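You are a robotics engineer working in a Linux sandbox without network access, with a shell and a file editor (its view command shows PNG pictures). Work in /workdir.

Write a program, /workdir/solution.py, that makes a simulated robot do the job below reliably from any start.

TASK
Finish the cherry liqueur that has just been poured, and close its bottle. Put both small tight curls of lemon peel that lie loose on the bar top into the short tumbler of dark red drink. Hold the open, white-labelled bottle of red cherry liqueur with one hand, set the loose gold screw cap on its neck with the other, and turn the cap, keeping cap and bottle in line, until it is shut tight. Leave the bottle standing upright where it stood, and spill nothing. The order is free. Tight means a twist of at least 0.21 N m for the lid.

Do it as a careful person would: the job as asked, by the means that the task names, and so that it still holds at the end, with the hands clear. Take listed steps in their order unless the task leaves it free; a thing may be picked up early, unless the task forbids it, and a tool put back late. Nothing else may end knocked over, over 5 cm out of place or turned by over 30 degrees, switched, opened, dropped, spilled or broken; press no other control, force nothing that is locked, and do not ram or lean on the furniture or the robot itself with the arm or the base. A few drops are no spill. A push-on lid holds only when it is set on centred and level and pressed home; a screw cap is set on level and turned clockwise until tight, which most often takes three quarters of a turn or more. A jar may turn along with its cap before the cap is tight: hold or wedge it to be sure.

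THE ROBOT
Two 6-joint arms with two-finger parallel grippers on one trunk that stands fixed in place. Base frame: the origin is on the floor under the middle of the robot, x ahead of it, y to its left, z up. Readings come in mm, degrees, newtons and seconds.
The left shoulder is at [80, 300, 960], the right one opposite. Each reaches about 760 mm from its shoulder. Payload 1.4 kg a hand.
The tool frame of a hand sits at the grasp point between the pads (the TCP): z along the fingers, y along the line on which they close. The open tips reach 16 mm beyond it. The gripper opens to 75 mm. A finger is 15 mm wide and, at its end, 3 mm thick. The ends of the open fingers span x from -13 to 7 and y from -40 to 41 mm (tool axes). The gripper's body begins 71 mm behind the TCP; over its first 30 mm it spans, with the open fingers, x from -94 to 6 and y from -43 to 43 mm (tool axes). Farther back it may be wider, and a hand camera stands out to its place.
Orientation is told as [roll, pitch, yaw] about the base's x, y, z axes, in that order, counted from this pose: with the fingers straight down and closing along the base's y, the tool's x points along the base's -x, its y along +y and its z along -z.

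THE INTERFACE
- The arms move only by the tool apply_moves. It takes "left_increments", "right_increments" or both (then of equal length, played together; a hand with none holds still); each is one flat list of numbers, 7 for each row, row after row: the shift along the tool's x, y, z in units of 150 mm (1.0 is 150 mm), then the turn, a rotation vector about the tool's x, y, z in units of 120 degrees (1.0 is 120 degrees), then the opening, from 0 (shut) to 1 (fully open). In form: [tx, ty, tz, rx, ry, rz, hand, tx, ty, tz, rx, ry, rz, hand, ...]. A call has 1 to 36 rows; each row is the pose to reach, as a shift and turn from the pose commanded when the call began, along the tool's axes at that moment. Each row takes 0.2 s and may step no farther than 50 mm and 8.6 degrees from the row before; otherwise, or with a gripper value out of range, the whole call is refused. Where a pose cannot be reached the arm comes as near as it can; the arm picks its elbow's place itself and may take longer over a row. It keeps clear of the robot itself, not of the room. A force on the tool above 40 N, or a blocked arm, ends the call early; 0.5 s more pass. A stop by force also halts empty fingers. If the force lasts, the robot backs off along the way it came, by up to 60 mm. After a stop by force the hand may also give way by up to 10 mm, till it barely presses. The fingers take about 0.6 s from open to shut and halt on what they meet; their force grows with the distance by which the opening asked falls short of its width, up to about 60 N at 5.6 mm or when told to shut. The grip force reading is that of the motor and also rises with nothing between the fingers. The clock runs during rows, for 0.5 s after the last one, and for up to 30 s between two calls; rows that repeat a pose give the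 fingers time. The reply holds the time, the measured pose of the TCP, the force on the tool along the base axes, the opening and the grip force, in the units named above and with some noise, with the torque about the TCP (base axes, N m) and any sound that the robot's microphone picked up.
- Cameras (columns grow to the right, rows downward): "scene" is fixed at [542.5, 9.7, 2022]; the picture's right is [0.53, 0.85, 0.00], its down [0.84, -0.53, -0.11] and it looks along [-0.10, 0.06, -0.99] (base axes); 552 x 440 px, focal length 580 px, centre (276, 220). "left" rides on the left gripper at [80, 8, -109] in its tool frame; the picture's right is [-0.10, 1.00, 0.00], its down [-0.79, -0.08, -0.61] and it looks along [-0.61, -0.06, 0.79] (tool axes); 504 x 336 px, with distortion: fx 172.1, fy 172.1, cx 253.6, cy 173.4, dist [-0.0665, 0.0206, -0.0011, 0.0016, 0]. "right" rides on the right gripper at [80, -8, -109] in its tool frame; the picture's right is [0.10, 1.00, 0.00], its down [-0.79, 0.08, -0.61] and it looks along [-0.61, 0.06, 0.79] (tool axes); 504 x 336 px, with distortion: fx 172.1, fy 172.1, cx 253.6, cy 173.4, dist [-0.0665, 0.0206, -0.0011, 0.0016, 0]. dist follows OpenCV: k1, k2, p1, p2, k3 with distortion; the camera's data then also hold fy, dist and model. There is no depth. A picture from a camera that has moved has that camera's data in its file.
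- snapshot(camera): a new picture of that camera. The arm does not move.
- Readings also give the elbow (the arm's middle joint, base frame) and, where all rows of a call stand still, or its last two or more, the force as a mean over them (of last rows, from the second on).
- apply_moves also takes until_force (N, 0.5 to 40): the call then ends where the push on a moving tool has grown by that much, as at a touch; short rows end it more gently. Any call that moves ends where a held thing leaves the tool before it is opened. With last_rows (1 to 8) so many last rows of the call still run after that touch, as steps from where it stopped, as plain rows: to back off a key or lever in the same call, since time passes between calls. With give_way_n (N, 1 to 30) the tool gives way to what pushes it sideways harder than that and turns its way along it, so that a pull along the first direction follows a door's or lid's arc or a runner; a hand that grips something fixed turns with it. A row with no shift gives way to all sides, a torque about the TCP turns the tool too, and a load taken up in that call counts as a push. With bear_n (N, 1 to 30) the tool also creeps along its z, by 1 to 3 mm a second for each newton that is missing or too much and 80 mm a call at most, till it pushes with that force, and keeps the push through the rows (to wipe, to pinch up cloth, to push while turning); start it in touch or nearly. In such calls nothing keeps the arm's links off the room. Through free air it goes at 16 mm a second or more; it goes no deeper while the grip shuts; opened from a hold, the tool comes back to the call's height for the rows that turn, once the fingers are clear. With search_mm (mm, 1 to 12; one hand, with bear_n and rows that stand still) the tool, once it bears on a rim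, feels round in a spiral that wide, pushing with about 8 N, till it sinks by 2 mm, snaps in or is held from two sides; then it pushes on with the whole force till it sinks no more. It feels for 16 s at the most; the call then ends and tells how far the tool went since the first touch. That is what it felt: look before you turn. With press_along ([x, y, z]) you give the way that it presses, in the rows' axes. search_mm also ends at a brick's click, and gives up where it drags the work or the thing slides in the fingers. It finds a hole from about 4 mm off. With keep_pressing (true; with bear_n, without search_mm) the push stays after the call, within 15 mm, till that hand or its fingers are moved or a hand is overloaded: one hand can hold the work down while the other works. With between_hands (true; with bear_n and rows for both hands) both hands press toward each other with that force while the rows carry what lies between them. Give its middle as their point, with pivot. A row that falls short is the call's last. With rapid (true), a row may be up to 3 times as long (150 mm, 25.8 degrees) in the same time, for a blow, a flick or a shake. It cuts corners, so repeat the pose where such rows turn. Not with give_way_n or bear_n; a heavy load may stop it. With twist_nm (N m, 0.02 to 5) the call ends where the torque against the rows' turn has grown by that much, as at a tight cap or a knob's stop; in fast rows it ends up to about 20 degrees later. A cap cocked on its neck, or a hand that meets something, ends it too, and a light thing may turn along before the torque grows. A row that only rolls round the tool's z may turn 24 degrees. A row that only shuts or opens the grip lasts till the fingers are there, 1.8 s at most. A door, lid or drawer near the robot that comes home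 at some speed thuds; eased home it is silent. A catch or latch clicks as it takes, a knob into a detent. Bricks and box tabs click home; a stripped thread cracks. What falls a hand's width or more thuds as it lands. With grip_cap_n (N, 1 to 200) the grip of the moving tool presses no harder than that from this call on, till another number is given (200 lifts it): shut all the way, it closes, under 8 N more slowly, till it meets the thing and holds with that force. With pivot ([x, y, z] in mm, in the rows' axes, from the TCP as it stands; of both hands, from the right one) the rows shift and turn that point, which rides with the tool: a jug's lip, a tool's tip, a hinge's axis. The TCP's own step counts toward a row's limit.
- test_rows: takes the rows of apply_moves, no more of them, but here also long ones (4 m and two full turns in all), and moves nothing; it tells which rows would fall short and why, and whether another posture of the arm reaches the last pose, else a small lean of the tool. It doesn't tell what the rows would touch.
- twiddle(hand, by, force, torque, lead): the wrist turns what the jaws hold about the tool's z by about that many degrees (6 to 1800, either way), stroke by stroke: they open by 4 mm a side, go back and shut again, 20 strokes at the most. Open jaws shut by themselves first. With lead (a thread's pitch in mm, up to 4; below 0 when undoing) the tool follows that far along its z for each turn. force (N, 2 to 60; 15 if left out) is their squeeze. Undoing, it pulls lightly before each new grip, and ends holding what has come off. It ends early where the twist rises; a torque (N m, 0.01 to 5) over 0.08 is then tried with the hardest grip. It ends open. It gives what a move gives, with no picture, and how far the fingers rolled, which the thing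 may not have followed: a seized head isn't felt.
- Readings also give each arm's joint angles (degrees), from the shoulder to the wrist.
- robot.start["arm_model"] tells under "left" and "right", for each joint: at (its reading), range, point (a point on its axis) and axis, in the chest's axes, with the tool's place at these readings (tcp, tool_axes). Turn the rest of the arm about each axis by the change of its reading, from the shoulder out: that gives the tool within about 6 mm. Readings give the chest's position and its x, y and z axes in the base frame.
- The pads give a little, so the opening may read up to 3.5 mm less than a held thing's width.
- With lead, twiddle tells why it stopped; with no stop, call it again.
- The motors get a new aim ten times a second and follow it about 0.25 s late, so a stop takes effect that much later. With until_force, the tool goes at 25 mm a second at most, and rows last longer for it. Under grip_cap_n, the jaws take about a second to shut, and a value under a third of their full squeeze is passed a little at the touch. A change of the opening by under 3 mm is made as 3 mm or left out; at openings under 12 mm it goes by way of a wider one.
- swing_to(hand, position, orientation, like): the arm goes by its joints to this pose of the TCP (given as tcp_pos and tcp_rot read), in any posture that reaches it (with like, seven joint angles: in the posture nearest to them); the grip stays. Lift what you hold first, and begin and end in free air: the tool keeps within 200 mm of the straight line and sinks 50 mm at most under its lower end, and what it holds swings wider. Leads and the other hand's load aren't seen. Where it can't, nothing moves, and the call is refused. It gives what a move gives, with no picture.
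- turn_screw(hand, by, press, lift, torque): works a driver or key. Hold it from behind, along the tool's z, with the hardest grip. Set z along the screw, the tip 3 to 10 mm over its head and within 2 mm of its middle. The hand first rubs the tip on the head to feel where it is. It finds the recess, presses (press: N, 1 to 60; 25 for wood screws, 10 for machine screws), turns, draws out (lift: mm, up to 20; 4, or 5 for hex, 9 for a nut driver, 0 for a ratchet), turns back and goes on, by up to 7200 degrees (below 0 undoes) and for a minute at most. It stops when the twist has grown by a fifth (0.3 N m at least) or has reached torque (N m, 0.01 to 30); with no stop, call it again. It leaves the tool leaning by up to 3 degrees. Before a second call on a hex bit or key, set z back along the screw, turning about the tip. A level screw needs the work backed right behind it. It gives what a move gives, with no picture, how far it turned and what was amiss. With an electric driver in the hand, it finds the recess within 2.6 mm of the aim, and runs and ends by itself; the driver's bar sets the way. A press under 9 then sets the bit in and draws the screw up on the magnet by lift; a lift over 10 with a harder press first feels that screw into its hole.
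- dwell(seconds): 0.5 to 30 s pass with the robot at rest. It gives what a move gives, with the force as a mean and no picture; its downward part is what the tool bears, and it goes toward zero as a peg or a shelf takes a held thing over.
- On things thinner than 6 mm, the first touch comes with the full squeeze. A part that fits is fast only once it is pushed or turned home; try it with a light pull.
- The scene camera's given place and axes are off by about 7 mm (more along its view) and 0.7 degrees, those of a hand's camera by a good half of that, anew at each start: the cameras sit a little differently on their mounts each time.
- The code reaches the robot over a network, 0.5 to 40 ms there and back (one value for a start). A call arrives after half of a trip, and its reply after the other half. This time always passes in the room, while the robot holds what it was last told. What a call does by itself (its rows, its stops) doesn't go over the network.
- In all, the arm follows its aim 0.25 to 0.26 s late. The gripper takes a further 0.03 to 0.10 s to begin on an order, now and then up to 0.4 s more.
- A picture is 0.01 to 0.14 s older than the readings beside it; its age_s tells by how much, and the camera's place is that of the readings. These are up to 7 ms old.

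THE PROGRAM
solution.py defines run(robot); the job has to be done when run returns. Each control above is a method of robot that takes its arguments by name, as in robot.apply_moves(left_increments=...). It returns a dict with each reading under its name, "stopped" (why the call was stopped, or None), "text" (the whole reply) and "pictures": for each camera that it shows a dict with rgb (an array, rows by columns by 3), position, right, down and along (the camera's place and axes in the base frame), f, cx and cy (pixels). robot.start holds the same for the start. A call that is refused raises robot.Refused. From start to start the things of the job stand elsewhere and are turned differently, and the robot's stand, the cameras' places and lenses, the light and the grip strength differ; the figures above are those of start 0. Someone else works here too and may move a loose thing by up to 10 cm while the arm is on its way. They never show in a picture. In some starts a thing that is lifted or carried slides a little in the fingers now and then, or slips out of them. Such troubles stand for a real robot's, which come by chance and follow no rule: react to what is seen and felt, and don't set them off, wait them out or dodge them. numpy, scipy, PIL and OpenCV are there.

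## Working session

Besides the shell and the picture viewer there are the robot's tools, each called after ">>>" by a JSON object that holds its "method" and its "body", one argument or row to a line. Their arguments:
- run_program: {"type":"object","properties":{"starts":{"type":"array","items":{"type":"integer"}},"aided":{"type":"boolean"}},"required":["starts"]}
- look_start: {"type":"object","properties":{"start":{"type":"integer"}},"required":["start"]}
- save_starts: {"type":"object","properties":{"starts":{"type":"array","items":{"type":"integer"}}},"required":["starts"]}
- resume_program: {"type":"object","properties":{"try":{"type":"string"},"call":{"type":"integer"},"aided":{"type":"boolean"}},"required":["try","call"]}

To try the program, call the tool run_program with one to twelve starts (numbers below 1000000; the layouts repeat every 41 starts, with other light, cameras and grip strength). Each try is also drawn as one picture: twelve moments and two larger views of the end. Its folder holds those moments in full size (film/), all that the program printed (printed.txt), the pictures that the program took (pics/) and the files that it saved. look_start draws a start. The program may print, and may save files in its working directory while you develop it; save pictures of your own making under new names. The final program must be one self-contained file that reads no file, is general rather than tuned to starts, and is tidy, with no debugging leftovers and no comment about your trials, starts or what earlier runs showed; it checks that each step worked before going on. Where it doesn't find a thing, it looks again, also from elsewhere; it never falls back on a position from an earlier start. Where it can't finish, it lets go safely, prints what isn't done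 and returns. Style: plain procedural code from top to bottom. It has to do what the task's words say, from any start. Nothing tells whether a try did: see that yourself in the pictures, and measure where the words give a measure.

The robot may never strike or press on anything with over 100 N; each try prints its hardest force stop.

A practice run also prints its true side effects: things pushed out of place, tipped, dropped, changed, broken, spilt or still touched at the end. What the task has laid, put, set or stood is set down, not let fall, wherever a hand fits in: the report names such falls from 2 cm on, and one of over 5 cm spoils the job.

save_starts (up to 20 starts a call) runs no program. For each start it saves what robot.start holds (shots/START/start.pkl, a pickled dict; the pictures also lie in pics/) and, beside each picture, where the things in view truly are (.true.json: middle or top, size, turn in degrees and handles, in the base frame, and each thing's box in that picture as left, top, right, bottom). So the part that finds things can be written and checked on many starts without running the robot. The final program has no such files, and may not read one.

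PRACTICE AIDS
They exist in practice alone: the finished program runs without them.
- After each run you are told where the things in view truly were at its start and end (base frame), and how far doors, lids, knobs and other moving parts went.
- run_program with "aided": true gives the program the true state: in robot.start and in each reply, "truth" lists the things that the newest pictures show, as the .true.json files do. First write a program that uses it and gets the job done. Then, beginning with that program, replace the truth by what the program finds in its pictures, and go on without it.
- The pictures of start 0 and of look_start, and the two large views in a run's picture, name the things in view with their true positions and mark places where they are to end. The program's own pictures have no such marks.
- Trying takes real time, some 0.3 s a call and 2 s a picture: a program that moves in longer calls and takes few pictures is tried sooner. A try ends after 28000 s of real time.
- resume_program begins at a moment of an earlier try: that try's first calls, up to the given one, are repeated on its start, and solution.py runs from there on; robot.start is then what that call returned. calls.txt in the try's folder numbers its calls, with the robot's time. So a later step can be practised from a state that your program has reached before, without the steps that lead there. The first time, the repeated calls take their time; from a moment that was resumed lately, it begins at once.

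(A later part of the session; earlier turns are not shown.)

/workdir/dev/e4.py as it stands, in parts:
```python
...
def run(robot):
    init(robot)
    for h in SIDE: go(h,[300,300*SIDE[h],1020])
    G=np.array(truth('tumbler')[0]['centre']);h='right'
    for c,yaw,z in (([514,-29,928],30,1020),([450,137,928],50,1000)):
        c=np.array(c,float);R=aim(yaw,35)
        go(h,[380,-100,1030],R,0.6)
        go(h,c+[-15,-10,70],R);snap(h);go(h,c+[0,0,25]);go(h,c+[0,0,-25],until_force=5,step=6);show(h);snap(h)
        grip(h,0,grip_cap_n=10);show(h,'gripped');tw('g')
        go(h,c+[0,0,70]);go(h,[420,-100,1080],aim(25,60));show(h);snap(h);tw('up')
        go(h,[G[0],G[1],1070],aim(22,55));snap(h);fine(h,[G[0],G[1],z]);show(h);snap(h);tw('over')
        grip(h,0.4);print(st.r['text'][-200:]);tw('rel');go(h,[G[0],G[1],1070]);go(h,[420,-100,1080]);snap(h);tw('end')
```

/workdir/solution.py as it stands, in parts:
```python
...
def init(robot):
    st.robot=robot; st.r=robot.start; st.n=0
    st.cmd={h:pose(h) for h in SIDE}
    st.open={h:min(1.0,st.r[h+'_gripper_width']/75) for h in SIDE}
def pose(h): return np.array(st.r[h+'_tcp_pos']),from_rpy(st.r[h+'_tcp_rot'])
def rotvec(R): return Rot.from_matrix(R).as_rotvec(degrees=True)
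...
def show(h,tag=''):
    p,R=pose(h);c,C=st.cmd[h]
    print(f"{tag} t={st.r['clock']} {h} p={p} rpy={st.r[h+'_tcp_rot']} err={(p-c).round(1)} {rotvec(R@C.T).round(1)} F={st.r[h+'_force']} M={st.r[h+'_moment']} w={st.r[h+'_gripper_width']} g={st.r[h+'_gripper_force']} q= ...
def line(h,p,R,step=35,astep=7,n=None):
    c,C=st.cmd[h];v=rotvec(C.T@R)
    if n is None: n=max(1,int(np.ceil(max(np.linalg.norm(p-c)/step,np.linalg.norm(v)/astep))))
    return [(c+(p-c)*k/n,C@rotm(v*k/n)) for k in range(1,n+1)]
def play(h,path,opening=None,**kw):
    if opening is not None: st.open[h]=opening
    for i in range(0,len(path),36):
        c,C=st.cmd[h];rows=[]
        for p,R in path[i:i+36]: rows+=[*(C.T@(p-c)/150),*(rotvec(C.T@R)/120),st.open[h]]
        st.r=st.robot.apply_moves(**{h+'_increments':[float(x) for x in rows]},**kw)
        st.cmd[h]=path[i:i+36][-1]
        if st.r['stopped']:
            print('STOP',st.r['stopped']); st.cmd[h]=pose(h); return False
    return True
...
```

```bash
cd /workdir/dev; cat > p1_base.py <<'E'
"""Put two lemon curls into the tumbler and screw the cap onto the liqueur bottle.

Lengths are in mm, angles in degrees, places in the robot's base frame.
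"""
import cv2
import numpy as np
from scipy.optimize import least_squares
from scipy.spatial.transform import Rotation

# The robot.
HANDS = ("left", "right")
SIDE = {"left": 1.0, "right": -1.0}
OTHER = {"left": "right", "right": "left"}
JOINT_LOW = np.array([-140.0, -80, 22, -84, 10, -112])
JOINT_HIGH = np.array([160.0, 112, 168, 84, 170, 112])
FINGERS_DOWN = np.diag([-1.0, 1.0, -1.0])
WRIST_TO_TCP = np.array([44.0, 0.0, 166.25])
FULL_OPENING = 75.0
DITHER = np.array([0.5, 1.1, -1.3, 1.2, 0.7, 0.7])

# The bar and the things on it. Profiles are (height over the bar, radius).
BAR_Z = 920.0
STRIP_DEPTH = 280.0
BOTTLE_PROFILE = np.array([[0, 36], [105, 36], [120, 34.5], [135, 30], [160, 20.5],
                           [182, 13.5], [195, 12.5], [253, 12.5]])
BOTTLE_HEIGHT = 253.0
TUMBLER_PROFILE = np.array([[0, 34], [92, 39]])
TUMBLER_HEIGHT = 92.0
DRINK_HEIGHT = 22.0
CAP_RADIUS = 16.0
CAP_HEIGHT = 22.0
CURL_RADIUS = 8.0
UP = np.array([0.0, 0.0, 1.0])

arms = {}    # per hand: commanded joints, opening, calibration
world = {}   # the robot, its last reply, the bar's edge and the things found


# ---------------------------------------------------------------- kinematics

def turn(axis, angle):
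    """Rotation matrices about axis 0, 1 or 2."""
    angle = np.radians(angle)
    matrix = np.zeros(np.shape(angle) + (3, 3))
    i, j = (axis + 1) % 3, (axis + 2) % 3
    matrix[..., axis, axis] = 1
    matrix[..., i, i] = matrix[..., j, j] = np.cos(angle)
    matrix[..., j, i] = np.sin(angle)
    matrix[..., i, j] = -np.sin(angle)
    return matrix


def aim(yaw, pitch, roll=0.0):
    """Tool axes with the fingers raised by pitch from straight down, toward yaw."""
    return turn(2, yaw) @ turn(1, -np.asarray(pitch)) @ FINGERS_DOWN @ turn(2, roll)


def rotation_vector(matrix):
    return Rotation.from_matrix(matrix).as_rotvec(degrees=True)


def heading(vector):
    return np.degrees(np.arctan2(vector[..., 1], vector[..., 0]))


def direction(angle):
    return turn(2, angle)[..., 0]


def length(vector):
    return np.linalg.norm(vector, axis=-1)


def at_height(place, height):
    """The point over place at this height over the bar."""
    return np.asarray(place) * [1, 1, 0] + UP * (BAR_Z + np.asarray(height)[..., None])


def arm_base(hand):
    return np.array([60.0, 300.0 * SIDE[hand], 960.0])


def bearing(hand, place):
    return heading(place - arm_base(hand))


def chain(hand, joints):
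    """TCP, tool axes and centres of the links' bulk for joint angles (..., 6)."""
    q = np.moveaxis(joints, -1, 0)
    swing = turn(2, -SIDE[hand] * q[0])
    shoulder = arm_base(hand) + 20 * swing[..., 0]
    elbow = shoulder + 264 * (swing @ turn(1, q[1]))[..., 2]
    forearm = swing @ turn(1, q[1] + q[2])
    crank = elbow - 60 * forearm[..., 0]
    knuckle = crank + 245 * forearm[..., 2]
    link = swing @ turn(1, q[1] + q[2] + q[3])
    wrist = knuckle + 74 * link[..., 2]
    axes = link @ turn(0, SIDE[hand] * (90 - q[4])) @ turn(2, -SIDE[hand] * q[5])
    bulk = [shoulder + (elbow - shoulder) * k for k in (0.55, 0.78, 1)]
    bulk += [crank + (knuckle - crank) * k for k in np.linspace(0, 1, 6)]
    bulk += [(knuckle + wrist) / 2, wrist, wrist - 55 * link[..., 0]]
    return wrist + axes @ WRIST_TO_TCP, axes, np.stack(bulk, -2)


def tool_pose(hand, joints):
    return chain(hand, joints)[:2]


def solve_joints(hand, place, axes):
    """Joint angles for tool poses; NaN where the arm is too short."""
    wrist = place - axes @ WRIST_TO_TCP - arm_base(hand)
    swing = heading(wrist)
    local = turn(2, -swing) @ axes
    bend = -np.degrees(np.arcsin(np.clip(local[..., 1, 2], -1, 1)))
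    pitch = (np.degrees(np.arctan2(local[..., 0, 2], local[..., 2, 2])) + 60) % 360 - 60
    roll = heading((turn(0, -bend) @ turn(1, -pitch) @ local)[..., 0])
    out = length(wrist[..., :2]) - 20 - 74 * np.sin(np.radians(pitch))
    high = wrist[..., 2] - 74 * np.cos(np.radians(pitch))
    forearm = np.hypot(245, 60)
    cosine = (out ** 2 + high ** 2 - 264 ** 2 - forearm ** 2) / (2 * 264 * forearm)
    fold = np.arccos(np.where(np.abs(cosine) <= 1, cosine, np.nan))
    shoulder = np.degrees(np.arctan2(out, high)
                          - np.arctan2(forearm * np.sin(fold), 264 + forearm * cosine))
    elbow = np.degrees(fold + np.arctan2(60, 245))
    side = SIDE[hand]
    return np.stack([-side * swing, shoulder, elbow, pitch - shoulder - elbow,
                     90 - side * bend, -side * roll], -1)


def in_range(hand, joints):
    read = joints - arms[hand]["offset"]
    return ((read >= JOINT_LOW) & (read <= JOINT_HIGH)).all(-1)


def read_joints(hand):
    """The motors' angles, from the TCP reading, which is finer than the joints' own."""
    reply = world["reply"]
    axes = Rotation.from_euler("xyz", reply[hand + "_tcp_rot"], degrees=True).as_matrix()
    joints = solve_joints(hand, np.array(reply[hand + "_tcp_pos"]), axes @ FINGERS_DOWN)
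    coarse = np.delete(reply[hand + "_joint angles"], 2)
    return joints if np.abs(joints - coarse).max() < 1 else coarse


def true_joints(hand):
    return read_joints(hand) + arms[hand]["offset"]


def true_pose(hand):
    return tool_pose(hand, true_joints(hand))


def aimed_joints(hand):
    return arms[hand]["command"] + arms[hand]["offset"]


# ----------------------------------------------------------------- clearance

def finger_points(opening):
    """Points on the outline of both fingers, in tool axes."""
    points = []
    for z, top in ((15, -4), (6, -10), (-4, -18), (-17, -29), (-30, -41), (-44, -59), (-58, -92)):
        thickness = 3 + (15 - z) * 0.27
        for side in (-1, 1):
            inner, outer = side * opening / 2, side * (opening / 2 + thickness)
            points += [[6, inner, z], [6, outer, z], [top, inner, z],
                       [(top + 6) / 2, (inner + outer) / 2, z]]
    return np.array(points)


def arm_spheres(hand, joints, opening):
    """Centres and radii of spheres that stand for the arm; the fingers come first."""
    place, axes, bulk = chain(hand, joints)
    fingers = finger_points(opening)
    body = [[x, y, z, 8] for x in (-86, -58, -30, -2) for y in (-35, -12, 12, 35) for z in (-72, -93)]
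    body += [[-44, 0, z, 33] for z in (-110, -135)]
    body += [[x, 0, -114, 7] for x in (5, 25, 45, 62)] + [[83, 8 * SIDE[hand], -112, 19]]
    body = np.array(body, float)
    local = np.vstack([fingers, body[:, :3]])
    centres = place[..., None, :] + local @ np.swapaxes(axes, -1, -2)
    radii = np.concatenate([np.zeros(len(fingers)), body[:, 3], np.full(bulk.shape[-2], 40.0)])
    return np.concatenate([centres, bulk], -2), radii


def corner_distance(a, b):
    """Signed distance to the quadrant a < 0, b < 0."""
    return np.hypot(np.maximum(a, 0), np.maximum(b, 0)) + np.minimum(np.maximum(a, b), 0)


def depth_on_bar(place):
    return place @ direction(world["bar_heading"]) - world["bar_edge"]


def thing_distance(name, place, points):
    radial = length(points[..., :2] - place[:2])
    height = points[..., 2] - BAR_Z
    if name == "bottle":
        return corner_distance(radial - np.interp(height, *BOTTLE_PROFILE.T), height - BOTTLE_HEIGHT - 4)
    if name == "tumbler":
        wall = np.abs(radial - np.interp(height, *TUMBLER_PROFILE.T)) - 1.5
        return np.minimum(corner_distance(wall, height - TUMBLER_HEIGHT),
                          corner_distance(radial - 35, height - DRINK_HEIGHT))
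    return corner_distance(radial - CAP_RADIUS, height - CAP_HEIGHT)


def clearance(hand, joints, opening, ignore=(), things=None, partner=None):
    """Least distance of the arm from the room, the things and the other arm.

    ignore names things to leave out; "bar" in it lets the fingers alone touch the bar.
    partner gives the other arm's joints in place of its present ones.
    """
    points, radii = arm_spheres(hand, joints, opening)
    depth, height = depth_on_bar(points), points[..., 2] - BAR_Z
    gap = corner_distance(-depth, height)
    if "bar" in ignore:
        gap[..., radii == 0] = np.inf
    gap = np.minimum(gap, corner_distance(world["free_depth"] - depth, height - 310))
    gap = np.minimum(gap, corner_distance(points[..., 0] - 205, height + 10))
    gap = np.minimum(gap, length(points[..., :2]) - 70)
    for name, place in (world["things"] if things is None else things).items():
        if name not in ignore:
            gap = np.minimum(gap, thing_distance(name, place, points))
    gap = (gap - radii).min(-1)
    other = OTHER[hand]
    if other not in ignore:
        theirs, their_radii = arm_spheres(other, aimed_joints(other) if partner is None else partner,
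                                          arms[other]["opening"])
        square = (points ** 2).sum(-1)[..., None] + (theirs ** 2).sum(-1) - 2 * points @ theirs.T
        apart = (np.sqrt(np.maximum(square, 0)) - their_radii).min(-1) - radii
        gap = np.minimum(gap, apart.min(-1) - 10)
    return gap


def path_clearance(hand, paths, opening, **options):
    """Least clearance along each of paths (n, poses, 6); -inf where one is out of reach."""
    gaps = np.full(len(paths), -np.inf)
    usable = np.flatnonzero(in_range(hand, paths).all(-1))
    for part in np.array_split(usable, 1 + len(usable) * paths.shape[1] // 300):
        if len(part):
            gaps[part] = clearance(hand, paths[part], opening, **options).min(-1)
    return gaps


# -------------------------------------------------------------------- motion

def spaced(hand, path, step):
    """The joint path after its first point, cut into rows of at most step."""
    rows = []
    for start, end in zip(path[:-1], path[1:]):
        places, axes = tool_pose(hand, np.linspace(start, end, 9))
        turned = length(rotation_vector(np.swapaxes(axes[:-1], 1, 2) @ axes[1:])).max()
        count = 8 * max(length(np.diff(places, axis=0)).max() / step, turned / 7.5)
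        rows += list(np.linspace(start, end, int(count) + 2)[1:])
    return np.array(rows)


def follow(hand, path, step=40.0, **options):
    """Move through true joint angles. Returns the reason if the move was stopped."""
    arm = arms[hand]
    rows = spaced(hand, np.vstack([arm["command"], np.asarray(path) - arm["offset"]]), step)
    for first in range(0, len(rows), 36):
        part = rows[first:first + 36]
        origin, frame = tool_pose(hand, arm["command"])
        places, axes = tool_pose(hand, part)
        increments = np.column_stack([(places - origin) @ frame / 150,
                                      rotation_vector(frame.T @ axes) / 120,
                                      np.full(len(part), arm["asked"] / FULL_OPENING)])
        world["reply"] = world["robot"].apply_moves(
            **{hand + "_increments": increments.ravel().tolist()}, **options)
        arm["command"] = part[-1]
        if world["reply"]["stopped"] or "out of reach" in world["reply"]["text"]:
            arm["command"] = read_joints(hand)
            return world["reply"]["stopped"] or "out of reach"
    return None


def shake(hand, joints, size=1.0):
    """Rock the joints about their aim, less and less, so that friction lets them settle there."""
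    swings = size * np.linspace(1.3, 0.3, 14) * (-1) ** np.arange(14)
    return follow(hand, joints + np.append(swings, 0)[:, None] * DITHER)


def settle(hand, joints, tolerance=1.5):
    """Bring the arm truly to joints, making up for its friction and sag."""
    goal, target = tool_pose(hand, joints)[0], joints
    for _ in range(3):
        stopped = shake(hand, target)
        if stopped or length(true_pose(hand)[0] - goal) < tolerance:
            return stopped
        target = target + np.clip(joints - true_joints(hand), -1, 1)
    return None


def straight(hand, place, axes=None):
    """Joint path that takes the TCP to place on a straight line."""
    origin, frame = tool_pose(hand, aimed_joints(hand))
    swing = np.zeros(3) if axes is None else rotation_vector(frame.T @ axes)
    share = np.linspace(0, 1, 2 + int(max(length(place - origin) / 25, length(swing) / 7)))[1:, None]
    return solve_joints(hand, origin + share * (place - origin),
                        frame @ Rotation.from_rotvec(share * swing, degrees=True).as_matrix())


def set_grip(hand, opening, force=None):
    """Open or shut the fingers and return the width that they reach."""
    arms[hand]["asked"] = opening
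    follow(hand, [aimed_joints(hand)], **({} if force is None else {"grip_cap_n": force}))
    arms[hand]["opening"] = world["reply"][hand + "_gripper_width"]
    return arms[hand]["opening"]


def begin(robot):
    world.update(robot=robot, reply=robot.start, things={}, free_depth=0.0)
    for hand in HANDS:
        arms[hand] = {"offset": np.zeros(6), "asked": FULL_OPENING, "opening": FULL_OPENING}
        arms[hand]["command"] = read_joints(hand)
E
cat > e7.py <<'E'
np.set_printoptions(suppress=True,linewidth=200,precision=1)
def T(name,r): return [x for x in r['truth'] if x['name']==name]
def tw(tag,h='right'):
    r=world['robot'].snapshot(camera='scene');print(tag,true_pose(h)[0],world['reply'][h+'_gripper_width'],[(x['centre'],x['yaw'],x['tilt']) for x in T('lemon twist',r)+T('tumbler',r)])
def run(robot):
    begin(robot)
    for h in HANDS: follow(h,straight(h,np.array([280,300*SIDE[h],1010])))
    G=np.array(T('tumbler',robot.start)[0]['centre']);h='right';J=lambda p,R:solve_joints(h,np.array(p,float),R)
    for c,yaw,th,z in (([514,-29,928],30,35,1030),([450,137,928],50,42,1005)):
        c=np.array(c,float);R=aim(yaw,th);set_grip(h,45)
        follow(h,[J([380,-100,1030],R),J(c+[-30,-30,60],R)]);robot.snapshot(camera=h)
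        settle(h,J(c+[0,0,25],R));follow(h,[J(c+[0,0,0],R)],step=10);shake(h,aimed_joints(h));tw('down')
        set_grip(h,0,10);tw('g')
        follow(h,[J(c+[-30,-30,60],R),J([420,-100,1080],aim(25,62))]);robot.snapshot(camera=h);tw('up')
        R=aim(22,62);follow(h,[J([G[0],G[1],1060],R)]);robot.snapshot(camera=h);settle(h,J([G[0],G[1],z],R));robot.snapshot(camera=h);tw('over')
        set_grip(h,32);print(world['reply']['text'][-100:]);tw('rel');follow(h,[J([G[0],G[1],1060],R),J([420,-100,1080],aim(25,45))]);robot.snapshot(camera=h);tw('end')
E
cat p1_base.py e7.py > ../solution.py
```

```text
(no output)
```

>>> {"method": "run_program", "body": {
  "starts": [0],
  "aided": true
}}

```text
start 0: the program ran to its end; ended at 54 s after 46 calls; force stops 0; side effects: none; picture: runs/013_start0/film.png
truly, at the start (base frame, mm): lemon twist middle [514.0, -29.0, 928.0], turned -52.0 degrees; tumbler middle [639.0, -68.0, 966.0], turned 12.0 degrees; lemon twist middle [450.0, 137.0, 928.0], turned -115.0 degrees; liqueur bottle middle [554.0, 59.0, 1046.0], turned 72.0 degrees; lid middle [500.0, 250.0, 931.0], turned 90.0 degrees; middle bar drawer middle [553.0, -200.0, 771.0], slid to 0.0 (shut 0.0, open 320.0); left bar drawer middle [553.0, 490.0, 771.0], slid to 0.0 (shut 0.0, open 320.0); lemon juice bottle middle [720.0, -406.0, 1014.0], turned 100.0 degrees
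truly, at the end (base frame, mm): lemon twist middle [638.0, -78.0, 940.0], turned -31.0 degrees; tumbler middle [639.0, -68.0, 966.0], turned 12.0 degrees; lemon twist middle [625.0, -51.0, 940.0], turned -130.0 degrees; liqueur bottle middle [554.0, 59.0, 1046.0], turned 72.0 degrees; lid middle [500.0, 250.0, 931.0], turned 90.0 degrees; middle bar drawer middle [553.0, -200.0, 771.0], slid to 0.0 (shut 0.0, open 320.0); gin bottle middle [780.0, -245.0, 1072.0], turned 60.0 degrees; lemon juice bottle stopper middle [721.0, -370.0, 1029.0], turned to -157.3 degrees (shut 0.0, open 180.0); left bar drawer middle [553.0, 490.0, 771.0], slid to 0.0 (shut 0.0, open 320.0); gin bottle cap middle [780.0, -245.0, 1218.0], turned 60.0 degrees; lemon juice bottle bail middle [721.0, -383.0, 1047.0], turned to 168.1 degrees (shut 0.0, open 170.0); lemon juice bottle lever middle [721.0, -392.0, 1072.0], turned to 24.3 degrees (shut 0.0, open 135.0); honey syrup bottle middle [752.0, -342.0, 1014.0], turned 77.0 degrees; honey syrup bottle lever middle [759.0, -353.0, 1072.0], turned to 25.0 degrees (shut 0.0, open 135.0); honey syrup bottle bail middle [766.0, -363.0, 1050.0], turned to 160.2 degrees (shut 0.0, open 170.0); lemon juice bottle middle [720.0, -406.0, 1014.0], turned 100.0 degrees
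truly, parts that move: middle bar drawer slides from 0 (shut) to 320 (open) mm: 0 at the start, 0 to 0 on the way, 0 at the end; left bar drawer slides from 0 (shut) to 320 (open) mm: 0 at the start, 0 to 0 on the way, 0 at the end; lemon juice bottle stopper turns from 0 (shut) to 180 (open) degrees: -157.3 at the start, -157.3 to -157.3 on the way, -157.3 at the end; lemon juice bottle bail turns from 0 (shut) to 170 (open) degrees: 168.1 at the start, 168.1 to 168.1 on the way, 168.1 at the end; lemon juice bottle lever turns from 0 (shut) to 135 (open) degrees: 24.3 at the start, 24.3 to 24.3 on the way, 24.3 at the end; honey syrup bottle lever turns from 0 (shut) to 135 (open) degrees: 25 at the start, 25 to 25 on the way, 25 at the end; honey syrup bottle bail turns from 0 (shut) to 170 (open) degrees: 160.2 at the start, 160.2 to 160.2 on the way, 160.2 at the end; honey syrup bottle stopper turns from 0 (shut) to 180 (open) degrees: -63.8 at the start, -63.8 to -63.8 on the way, -63.8 at the end
down [515.8 -28.4 937.2] 45.1 [([514.0, -29.0, 928.0], -52.0, 163), ([450.0, 137.0, 928.0], -115.0, 166), ([639.0, -68.0, 966.0], 12.0, 0)]
g [516.5 -28.6 936.7] 21.6 [([514.0, -30.0, 929.0], -29.0, 157), ([450.0, 137.0, 928.0], -115.0, 166), ([639.0, -68.0, 966.0], 12.0, 0)]
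up [ 423.4 -101.1 1080. ] 21.8 [([421.0, -100.0, 1073.0], -37.0, 167), ([450.0, 137.0, 928.0], -115.0, 166), ([639.0, -68.0, 966.0], 12.0, 0)]
over [ 639.5  -67.6 1031.1] 21.8 [([639.0, -67.0, 1023.0], -39.0, 167), ([450.0, 137.0, 928.0], -115.0, 166), ([639.0, -68.0, 966.0], 12.0, 0)]
]
chest position: [0.0, -0.0, 960.1]
chest axes: [[1.0, 0.0, 0.0], [0.0, 1.0, 0.0], [0.0, 0.0, 1.0]]
rel [ 639.5  -68.2 1031. ] 31.9 [([643.0, -72.0, 940.0], -38.0, 175), ([450.0, 137.0, 928.0], -115.0, 166), ([639.0, -68.0, 966.0], 12.0, 0)]
end [ 425.1  -99.1 1081.2] 31.9 [([642.0, -72.0, 940.0], -38.0, 173), ([450.0, 137.0, 928.0], -115.0, 166), ([639.0, -68.0, 966.0], 12.0, 0)]
down [452.3 139.1 939.3] 44.9 [([642.0, -72.0, 940.0], -38.0, 173), ([450.0, 137.0, 928.0], -115.0, 166), ([639.0, -68.0, 966.0], 12.0, 0)]
g [452.5 139.3 939. ] 15.1 [([642.0, -72.0, 940.0], -38.0, 173), ([448.0, 135.0, 928.0], -127.0, 150), ([639.0, -68.0, 966.0], 12.0, 0)]
up [ 419.8  -98.3 1080.2] 14.9 [([642.0, -72.0, 940.0], -38.0, 173), ([415.0, -97.0, 1072.0], -151.0, 144), ([639.0, -68.0, 966.0], 12.0, 0)]
over [ 640.   -66.9 1005.1] 14.9 [([642.0, -72.0, 940.0], -38.0, 172), ([637.0, -67.0, 996.0], -154.0, 144), ([639.0, -68.0, 966.0], 12.0, 0)]
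]
chest position: [0.0, -0.0, 960.1]
chest axes: [[1.0, 0.0, 0.0], [0.0, 1.0, 0.0], [0.0, 0.0, 1.0]]
rel [ 641.4  -66.7 1007.7] 31.9 [([639.0, -78.0, 940.0], -31.0, 106), ([625.0, -51.0, 940.0], -130.0, 24), ([639.0, -68.0, 966.0], 12.0, 0)]
end [ 424.3  -99.7 1081.5] 31.9 [([638.0, -78.0, 940.0], -31.0, 105), ([625.0, -51.0, 940.0], -130.0, 25), ([639.0, -68.0, 966.0], 12.0, 0)]
```

```bash
cd /workdir; ls; ls dev; cat dev/p1_base.py
```

```text
dev
pics
runs
shots
solution.py
start0
summ.py
summ2.py
cam.py
e1.py
e2.py
e3.py
e4.py
e5.py
e6.py
e7.py
kin.py
mk.sh
mont.py
mot.py
p1_base.py
t1.py
t2.py
t3.py
t4.py
t5.py
t6.py
"""Put two lemon curls into the tumbler and screw the cap onto the liqueur bottle.

Lengths are in mm, angles in degrees, places in the robot's base frame.
"""
import cv2
import numpy as np
from scipy.optimize import least_squares
from scipy.spatial.transform import Rotation

# The robot.
HANDS = ("left", "right")
SIDE = {"left": 1.0, "right": -1.0}
OTHER = {"left": "right", "right": "left"}
JOINT_LOW = np.array([-140.0, -80, 22, -84, 10, -112])
JOINT_HIGH = np.array([160.0, 112, 168, 84, 170, 112])
FINGERS_DOWN = np.diag([-1.0, 1.0, -1.0])
WRIST_TO_TCP = np.array([44.0, 0.0, 166.25])
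FULL_OPENING = 75.0
DITHER = np.array([0.5, 1.1, -1.3, 1.2, 0.7, 0.7])

# The bar and the things on it. Profiles are (height over the bar, radius).
BAR_Z = 920.0
STRIP_DEPTH = 280.0
BOTTLE_PROFILE = np.array([[0, 36], [105, 36], [120, 34.5], [135, 30], [160, 20.5],
                           [182, 13.5], [195, 12.5], [253, 12.5]])
BOTTLE_HEIGHT = 253.0
TUMBLER_PROFILE = np.array([[0, 34], [92, 39]])
TUMBLER_HEIGHT = 92.0
DRINK_HEIGHT = 22.0
CAP_RADIUS = 16.0
CAP_HEIGHT = 22.0
CURL_RADIUS = 8.0
UP = np.array([0.0, 0.0, 1.0])

arms = {}    # per hand: commanded joints, opening, calibration
world = {}   # the robot, its last reply, the bar's edge and the things found


# ---------------------------------------------------------------- kinematics

def turn(axis, angle):
    """Rotation matrices about axis 0, 1 or 2."""
    angle = np.radians(angle)
    matrix = np.zeros(np.shape(angle) + (3, 3))
    i, j = (axis + 1) % 3, (axis + 2) % 3
    matrix[..., axis, axis] = 1
    matrix[..., i, i] = matrix[..., j, j] = np.cos(angle)
    matrix[..., j, i] = np.sin(angle)
    matrix[..., i, j] = -np.sin(angle)
    return matrix


def aim(yaw, pitch, roll=0.0):
    """Tool axes with the fingers raised by pitch from straight down, toward yaw."""
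    return turn(2, yaw) @ turn(1, -np.asarray(pitch)) @ FINGERS_DOWN @ turn(2, roll)


def rotation_vector(matrix):
    return Rotation.from_matrix(matrix).as_rotvec(degrees=True)


def heading(vector):
    return np.degrees(np.arctan2(vector[..., 1], vector[..., 0]))


def direction(angle):
    return turn(2, angle)[..., 0]


def length(vector):
    return np.linalg.norm(vector, axis=-1)


def at_height(place, height):
    """The point over place at this height over the bar."""
    return np.asarray(place) * [1, 1, 0] + UP * (BAR_Z + np.asarray(height)[..., None])


def arm_base(hand):
    return np.array([60.0, 300.0 * SIDE[hand], 960.0])


def bearing(hand, place):
    return heading(place - arm_base(hand))


def chain(hand, joints):
    """TCP, tool axes and centres of the links' bulk for joint angles (..., 6)."""
    q = np.moveaxis(joints, -1, 0)
    swing = turn(2, -SIDE[hand] * q[0])
    shoulder = arm_base(hand) + 20 * swing[..., 0]
    elbow = shoulder + 264 * (swing @ turn(1, q[1]))[..., 2]
    forearm = swing @ turn(1, q[1] + q[2])
    crank = elbow - 60 * forearm[..., 0]
    knuckle = crank + 245 * forearm[..., 2]
    link = swing @ turn(1, q[1] + q[2] + q[3])
    wrist = knuckle + 74 * link[..., 2]
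    axes = link @ turn(0, SIDE[hand] * (90 - q[4])) @ turn(2, -SIDE[hand] * q[5])
    bulk = [shoulder + (elbow - shoulder) * k for k in (0.55, 0.78, 1)]
    bulk += [crank + (knuckle - crank) * k for k in np.linspace(0, 1, 6)]
    bulk += [(knuckle + wrist) / 2, wrist, wrist - 55 * link[..., 0]]
    return wrist + axes @ WRIST_TO_TCP, axes, np.stack(bulk, -2)


def tool_pose(hand, joints):
    return chain(hand, joints)[:2]


def solve_joints(hand, place, axes):
    """Joint angles for tool poses; NaN where the arm is too short."""
    wrist = place - axes @ WRIST_TO_TCP - arm_base(hand)
    swing = heading(wrist)
    local = turn(2, -swing) @ axes
    bend = -np.degrees(np.arcsin(np.clip(local[..., 1, 2], -1, 1)))
    pitch = (np.degrees(np.arctan2(local[..., 0, 2], local[..., 2, 2])) + 60) % 360 - 60
    roll = heading((turn(0, -bend) @ turn(1, -pitch) @ local)[..., 0])
    out = length(wrist[..., :2]) - 20 - 74 * np.sin(np.radians(pitch))
    high = wrist[..., 2] - 74 * np.cos(np.radians(pitch))
    forearm = np.hypot(245, 60)
    cosine = (out ** 2 + high ** 2 - 264 ** 2 - forearm ** 2) / (2 * 264 * forearm)
    fold = np.arccos(np.where(np.abs(cosine) <= 1, cosine, np.nan))
    shoulder = np.degrees(np.arctan2(out, high)
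                          - np.arctan2(forearm * np.sin(fold), 264 + forearm * cosine))
    elbow = np.degrees(fold + np.arctan2(60, 245))
    side = SIDE[hand]
    return np.stack([-side * swing, shoulder, elbow, pitch - shoulder - elbow,
                     90 - side * bend, -side * roll], -1)


def in_range(hand, joints):
    read = joints - arms[hand]["offset"]
    return ((read >= JOINT_LOW) & (read <= JOINT_HIGH)).all(-1)


def read_joints(hand):
    """The motors' angles, from the TCP reading, which is finer than the joints' own."""
    reply = world["reply"]
    axes = Rotation.from_euler("xyz", reply[hand + "_tcp_rot"], degrees=True).as_matrix()
    joints = solve_joints(hand, np.array(reply[hand + "_tcp_pos"]), axes @ FINGERS_DOWN)
    coarse = np.delete(reply[hand + "_joint angles"], 2)
    return joints if np.abs(joints - coarse).max() < 1 else coarse


def true_joints(hand):
    return read_joints(hand) + arms[hand]["offset"]


def true_pose(hand):
    return tool_pose(hand, true_joints(hand))


def aimed_joints(hand):
    return arms[hand]["command"] + arms[hand]["offset"]


# ----------------------------------------------------------------- clearance

def finger_points(opening):
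    """Points on the outline of both fingers, in tool axes."""
    points = []
    for z, top in ((15, -4), (6, -10), (-4, -18), (-17, -29), (-30, -41), (-44, -59), (-58, -92)):
        thickness = 3 + (15 - z) * 0.27
        for side in (-1, 1):
            inner, outer = side * opening / 2, side * (opening / 2 + thickness)
            points += [[6, inner, z], [6, outer, z], [top, inner, z],
                       [(top + 6) / 2, (inner + outer) / 2, z]]
    return np.array(points)


def arm_spheres(hand, joints, opening):
    """Centres and radii of spheres that stand for the arm; the fingers come first."""
    place, axes, bulk = chain(hand, joints)
    fingers = finger_points(opening)
    body = [[x, y, z, 8] for x in (-86, -58, -30, -2) for y in (-35, -12, 12, 35) for z in (-72, -93)]
    body += [[-44, 0, z, 33] for z in (-110, -135)]
    body += [[x, 0, -114, 7] for x in (5, 25, 45, 62)] + [[83, 8 * SIDE[hand], -112, 19]]
    body = np.array(body, float)
    local = np.vstack([fingers, body[:, :3]])
    centres = place[..., None, :] + local @ np.swapaxes(axes, -1, -2)
    radii = np.concatenate([np.zeros(len(fingers)), body[:, 3], np.full(bulk.shape[-2], 40.0)])
    return np.concatenate([centres, bulk], -2), radii


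def corner_distance(a, b):
    """Signed distance to the quadrant a < 0, b < 0."""
    return np.hypot(np.maximum(a, 0), np.maximum(b, 0)) + np.minimum(np.maximum(a, b), 0)


def depth_on_bar(place):
    return place @ direction(world["bar_heading"]) - world["bar_edge"]


def thing_distance(name, place, points):
    radial = length(points[..., :2] - place[:2])
    height = points[..., 2] - BAR_Z
    if name == "bottle":
        return corner_distance(radial - np.interp(height, *BOTTLE_PROFILE.T), height - BOTTLE_HEIGHT - 4)
    if name == "tumbler":
        wall = np.abs(radial - np.interp(height, *TUMBLER_PROFILE.T)) - 1.5
        return np.minimum(corner_distance(wall, height - TUMBLER_HEIGHT),
                          corner_distance(radial - 35, height - DRINK_HEIGHT))
    return corner_distance(radial - CAP_RADIUS, height - CAP_HEIGHT)


def clearance(hand, joints, opening, ignore=(), things=None, partner=None):
    """Least distance of the arm from the room, the things and the other arm.

    ignore names things to leave out; "bar" in it lets the fingers alone touch the bar.
    partner gives the other arm's joints in place of its present ones.
    """
    points, radii = arm_spheres(hand, joints, opening)
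    depth, height = depth_on_bar(points), points[..., 2] - BAR_Z
    gap = corner_distance(-depth, height)
    if "bar" in ignore:
        gap[..., radii == 0] = np.inf
    gap = np.minimum(gap, corner_distance(world["free_depth"] - depth, height - 310))
    gap = np.minimum(gap, corner_distance(points[..., 0] - 205, height + 10))
    gap = np.minimum(gap, length(points[..., :2]) - 70)
    for name, place in (world["things"] if things is None else things).items():
        if name not in ignore:
            gap = np.minimum(gap, thing_distance(name, place, points))
    gap = (gap - radii).min(-1)
    other = OTHER[hand]
    if other not in ignore:
        theirs, their_radii = arm_spheres(other, aimed_joints(other) if partner is None else partner,
                                          arms[other]["opening"])
        square = (points ** 2).sum(-1)[..., None] + (theirs ** 2).sum(-1) - 2 * points @ theirs.T
        apart = (np.sqrt(np.maximum(square, 0)) - their_radii).min(-1) - radii
        gap = np.minimum(gap, apart.min(-1) - 10)
    return gap


def path_clearance(hand, paths, opening, **options):
    """Least clearance along each of paths (n, poses, 6); -inf where one is out of reach."""
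    gaps = np.full(len(paths), -np.inf)
    usable = np.flatnonzero(in_range(hand, paths).all(-1))
    for part in np.array_split(usable, 1 + len(usable) * paths.shape[1] // 300):
        if len(part):
            gaps[part] = clearance(hand, paths[part], opening, **options).min(-1)
    return gaps


# -------------------------------------------------------------------- motion

def spaced(hand, path, step):
    """The joint path after its first point, cut into rows of at most step."""
    rows = []
    for start, end in zip(path[:-1], path[1:]):
        places, axes = tool_pose(hand, np.linspace(start, end, 9))
        turned = length(rotation_vector(np.swapaxes(axes[:-1], 1, 2) @ axes[1:])).max()
        count = 8 * max(length(np.diff(places, axis=0)).max() / step, turned / 7.5)
        rows += list(np.linspace(start, end, int(count) + 2)[1:])
    return np.array(rows)


def follow(hand, path, step=40.0, **options):
    """Move through true joint angles. Returns the reason if the move was stopped."""
    arm = arms[hand]
    rows = spaced(hand, np.vstack([arm["command"], np.asarray(path) - arm["offset"]]), step)
    for first in range(0, len(rows), 36):
        part = rows[first:first + 36]
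        origin, frame = tool_pose(hand, arm["command"])
        places, axes = tool_pose(hand, part)
        increments = np.column_stack([(places - origin) @ frame / 150,
                                      rotation_vector(frame.T @ axes) / 120,
                                      np.full(len(part), arm["asked"] / FULL_OPENING)])
        world["reply"] = world["robot"].apply_moves(
            **{hand + "_increments": increments.ravel().tolist()}, **options)
        arm["command"] = part[-1]
        if world["reply"]["stopped"] or "out of reach" in world["reply"]["text"]:
            arm["command"] = read_joints(hand)
            return world["reply"]["stopped"] or "out of reach"
    return None


def shake(hand, joints, size=1.0):
    """Rock the joints about their aim, less and less, so that friction lets them settle there."""
    swings = size * np.linspace(1.3, 0.3, 14) * (-1) ** np.arange(14)
    return follow(hand, joints + np.append(swings, 0)[:, None] * DITHER)


def settle(hand, joints, tolerance=1.5):
    """Bring the arm truly to joints, making up for its friction and sag."""
    goal, target = tool_pose(hand, joints)[0], joints
    for _ in range(3):
        stopped = shake(hand, target)
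        if stopped or length(true_pose(hand)[0] - goal) < tolerance:
            return stopped
        target = target + np.clip(joints - true_joints(hand), -1, 1)
    return None


def straight(hand, place, axes=None):
    """Joint path that takes the TCP to place on a straight line."""
    origin, frame = tool_pose(hand, aimed_joints(hand))
    swing = np.zeros(3) if axes is None else rotation_vector(frame.T @ axes)
    share = np.linspace(0, 1, 2 + int(max(length(place - origin) / 25, length(swing) / 7)))[1:, None]
    return solve_joints(hand, origin + share * (place - origin),
                        frame @ Rotation.from_rotvec(share * swing, degrees=True).as_matrix())


def set_grip(hand, opening, force=None):
    """Open or shut the fingers and return the width that they reach."""
    arms[hand]["asked"] = opening
    follow(hand, [aimed_joints(hand)], **({} if force is None else {"grip_cap_n": force}))
    arms[hand]["opening"] = world["reply"][hand + "_gripper_width"]
    return arms[hand]["opening"]


def begin(robot):
    world.update(robot=robot, reply=robot.start, things={}, free_depth=0.0)
    for hand in HANDS:
        arms[hand] = {"offset": np.zeros(6), "asked": FULL_OPENING, "opening": FULL_OPENING}
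        arms[hand]["command"] = read_joints(hand)
```

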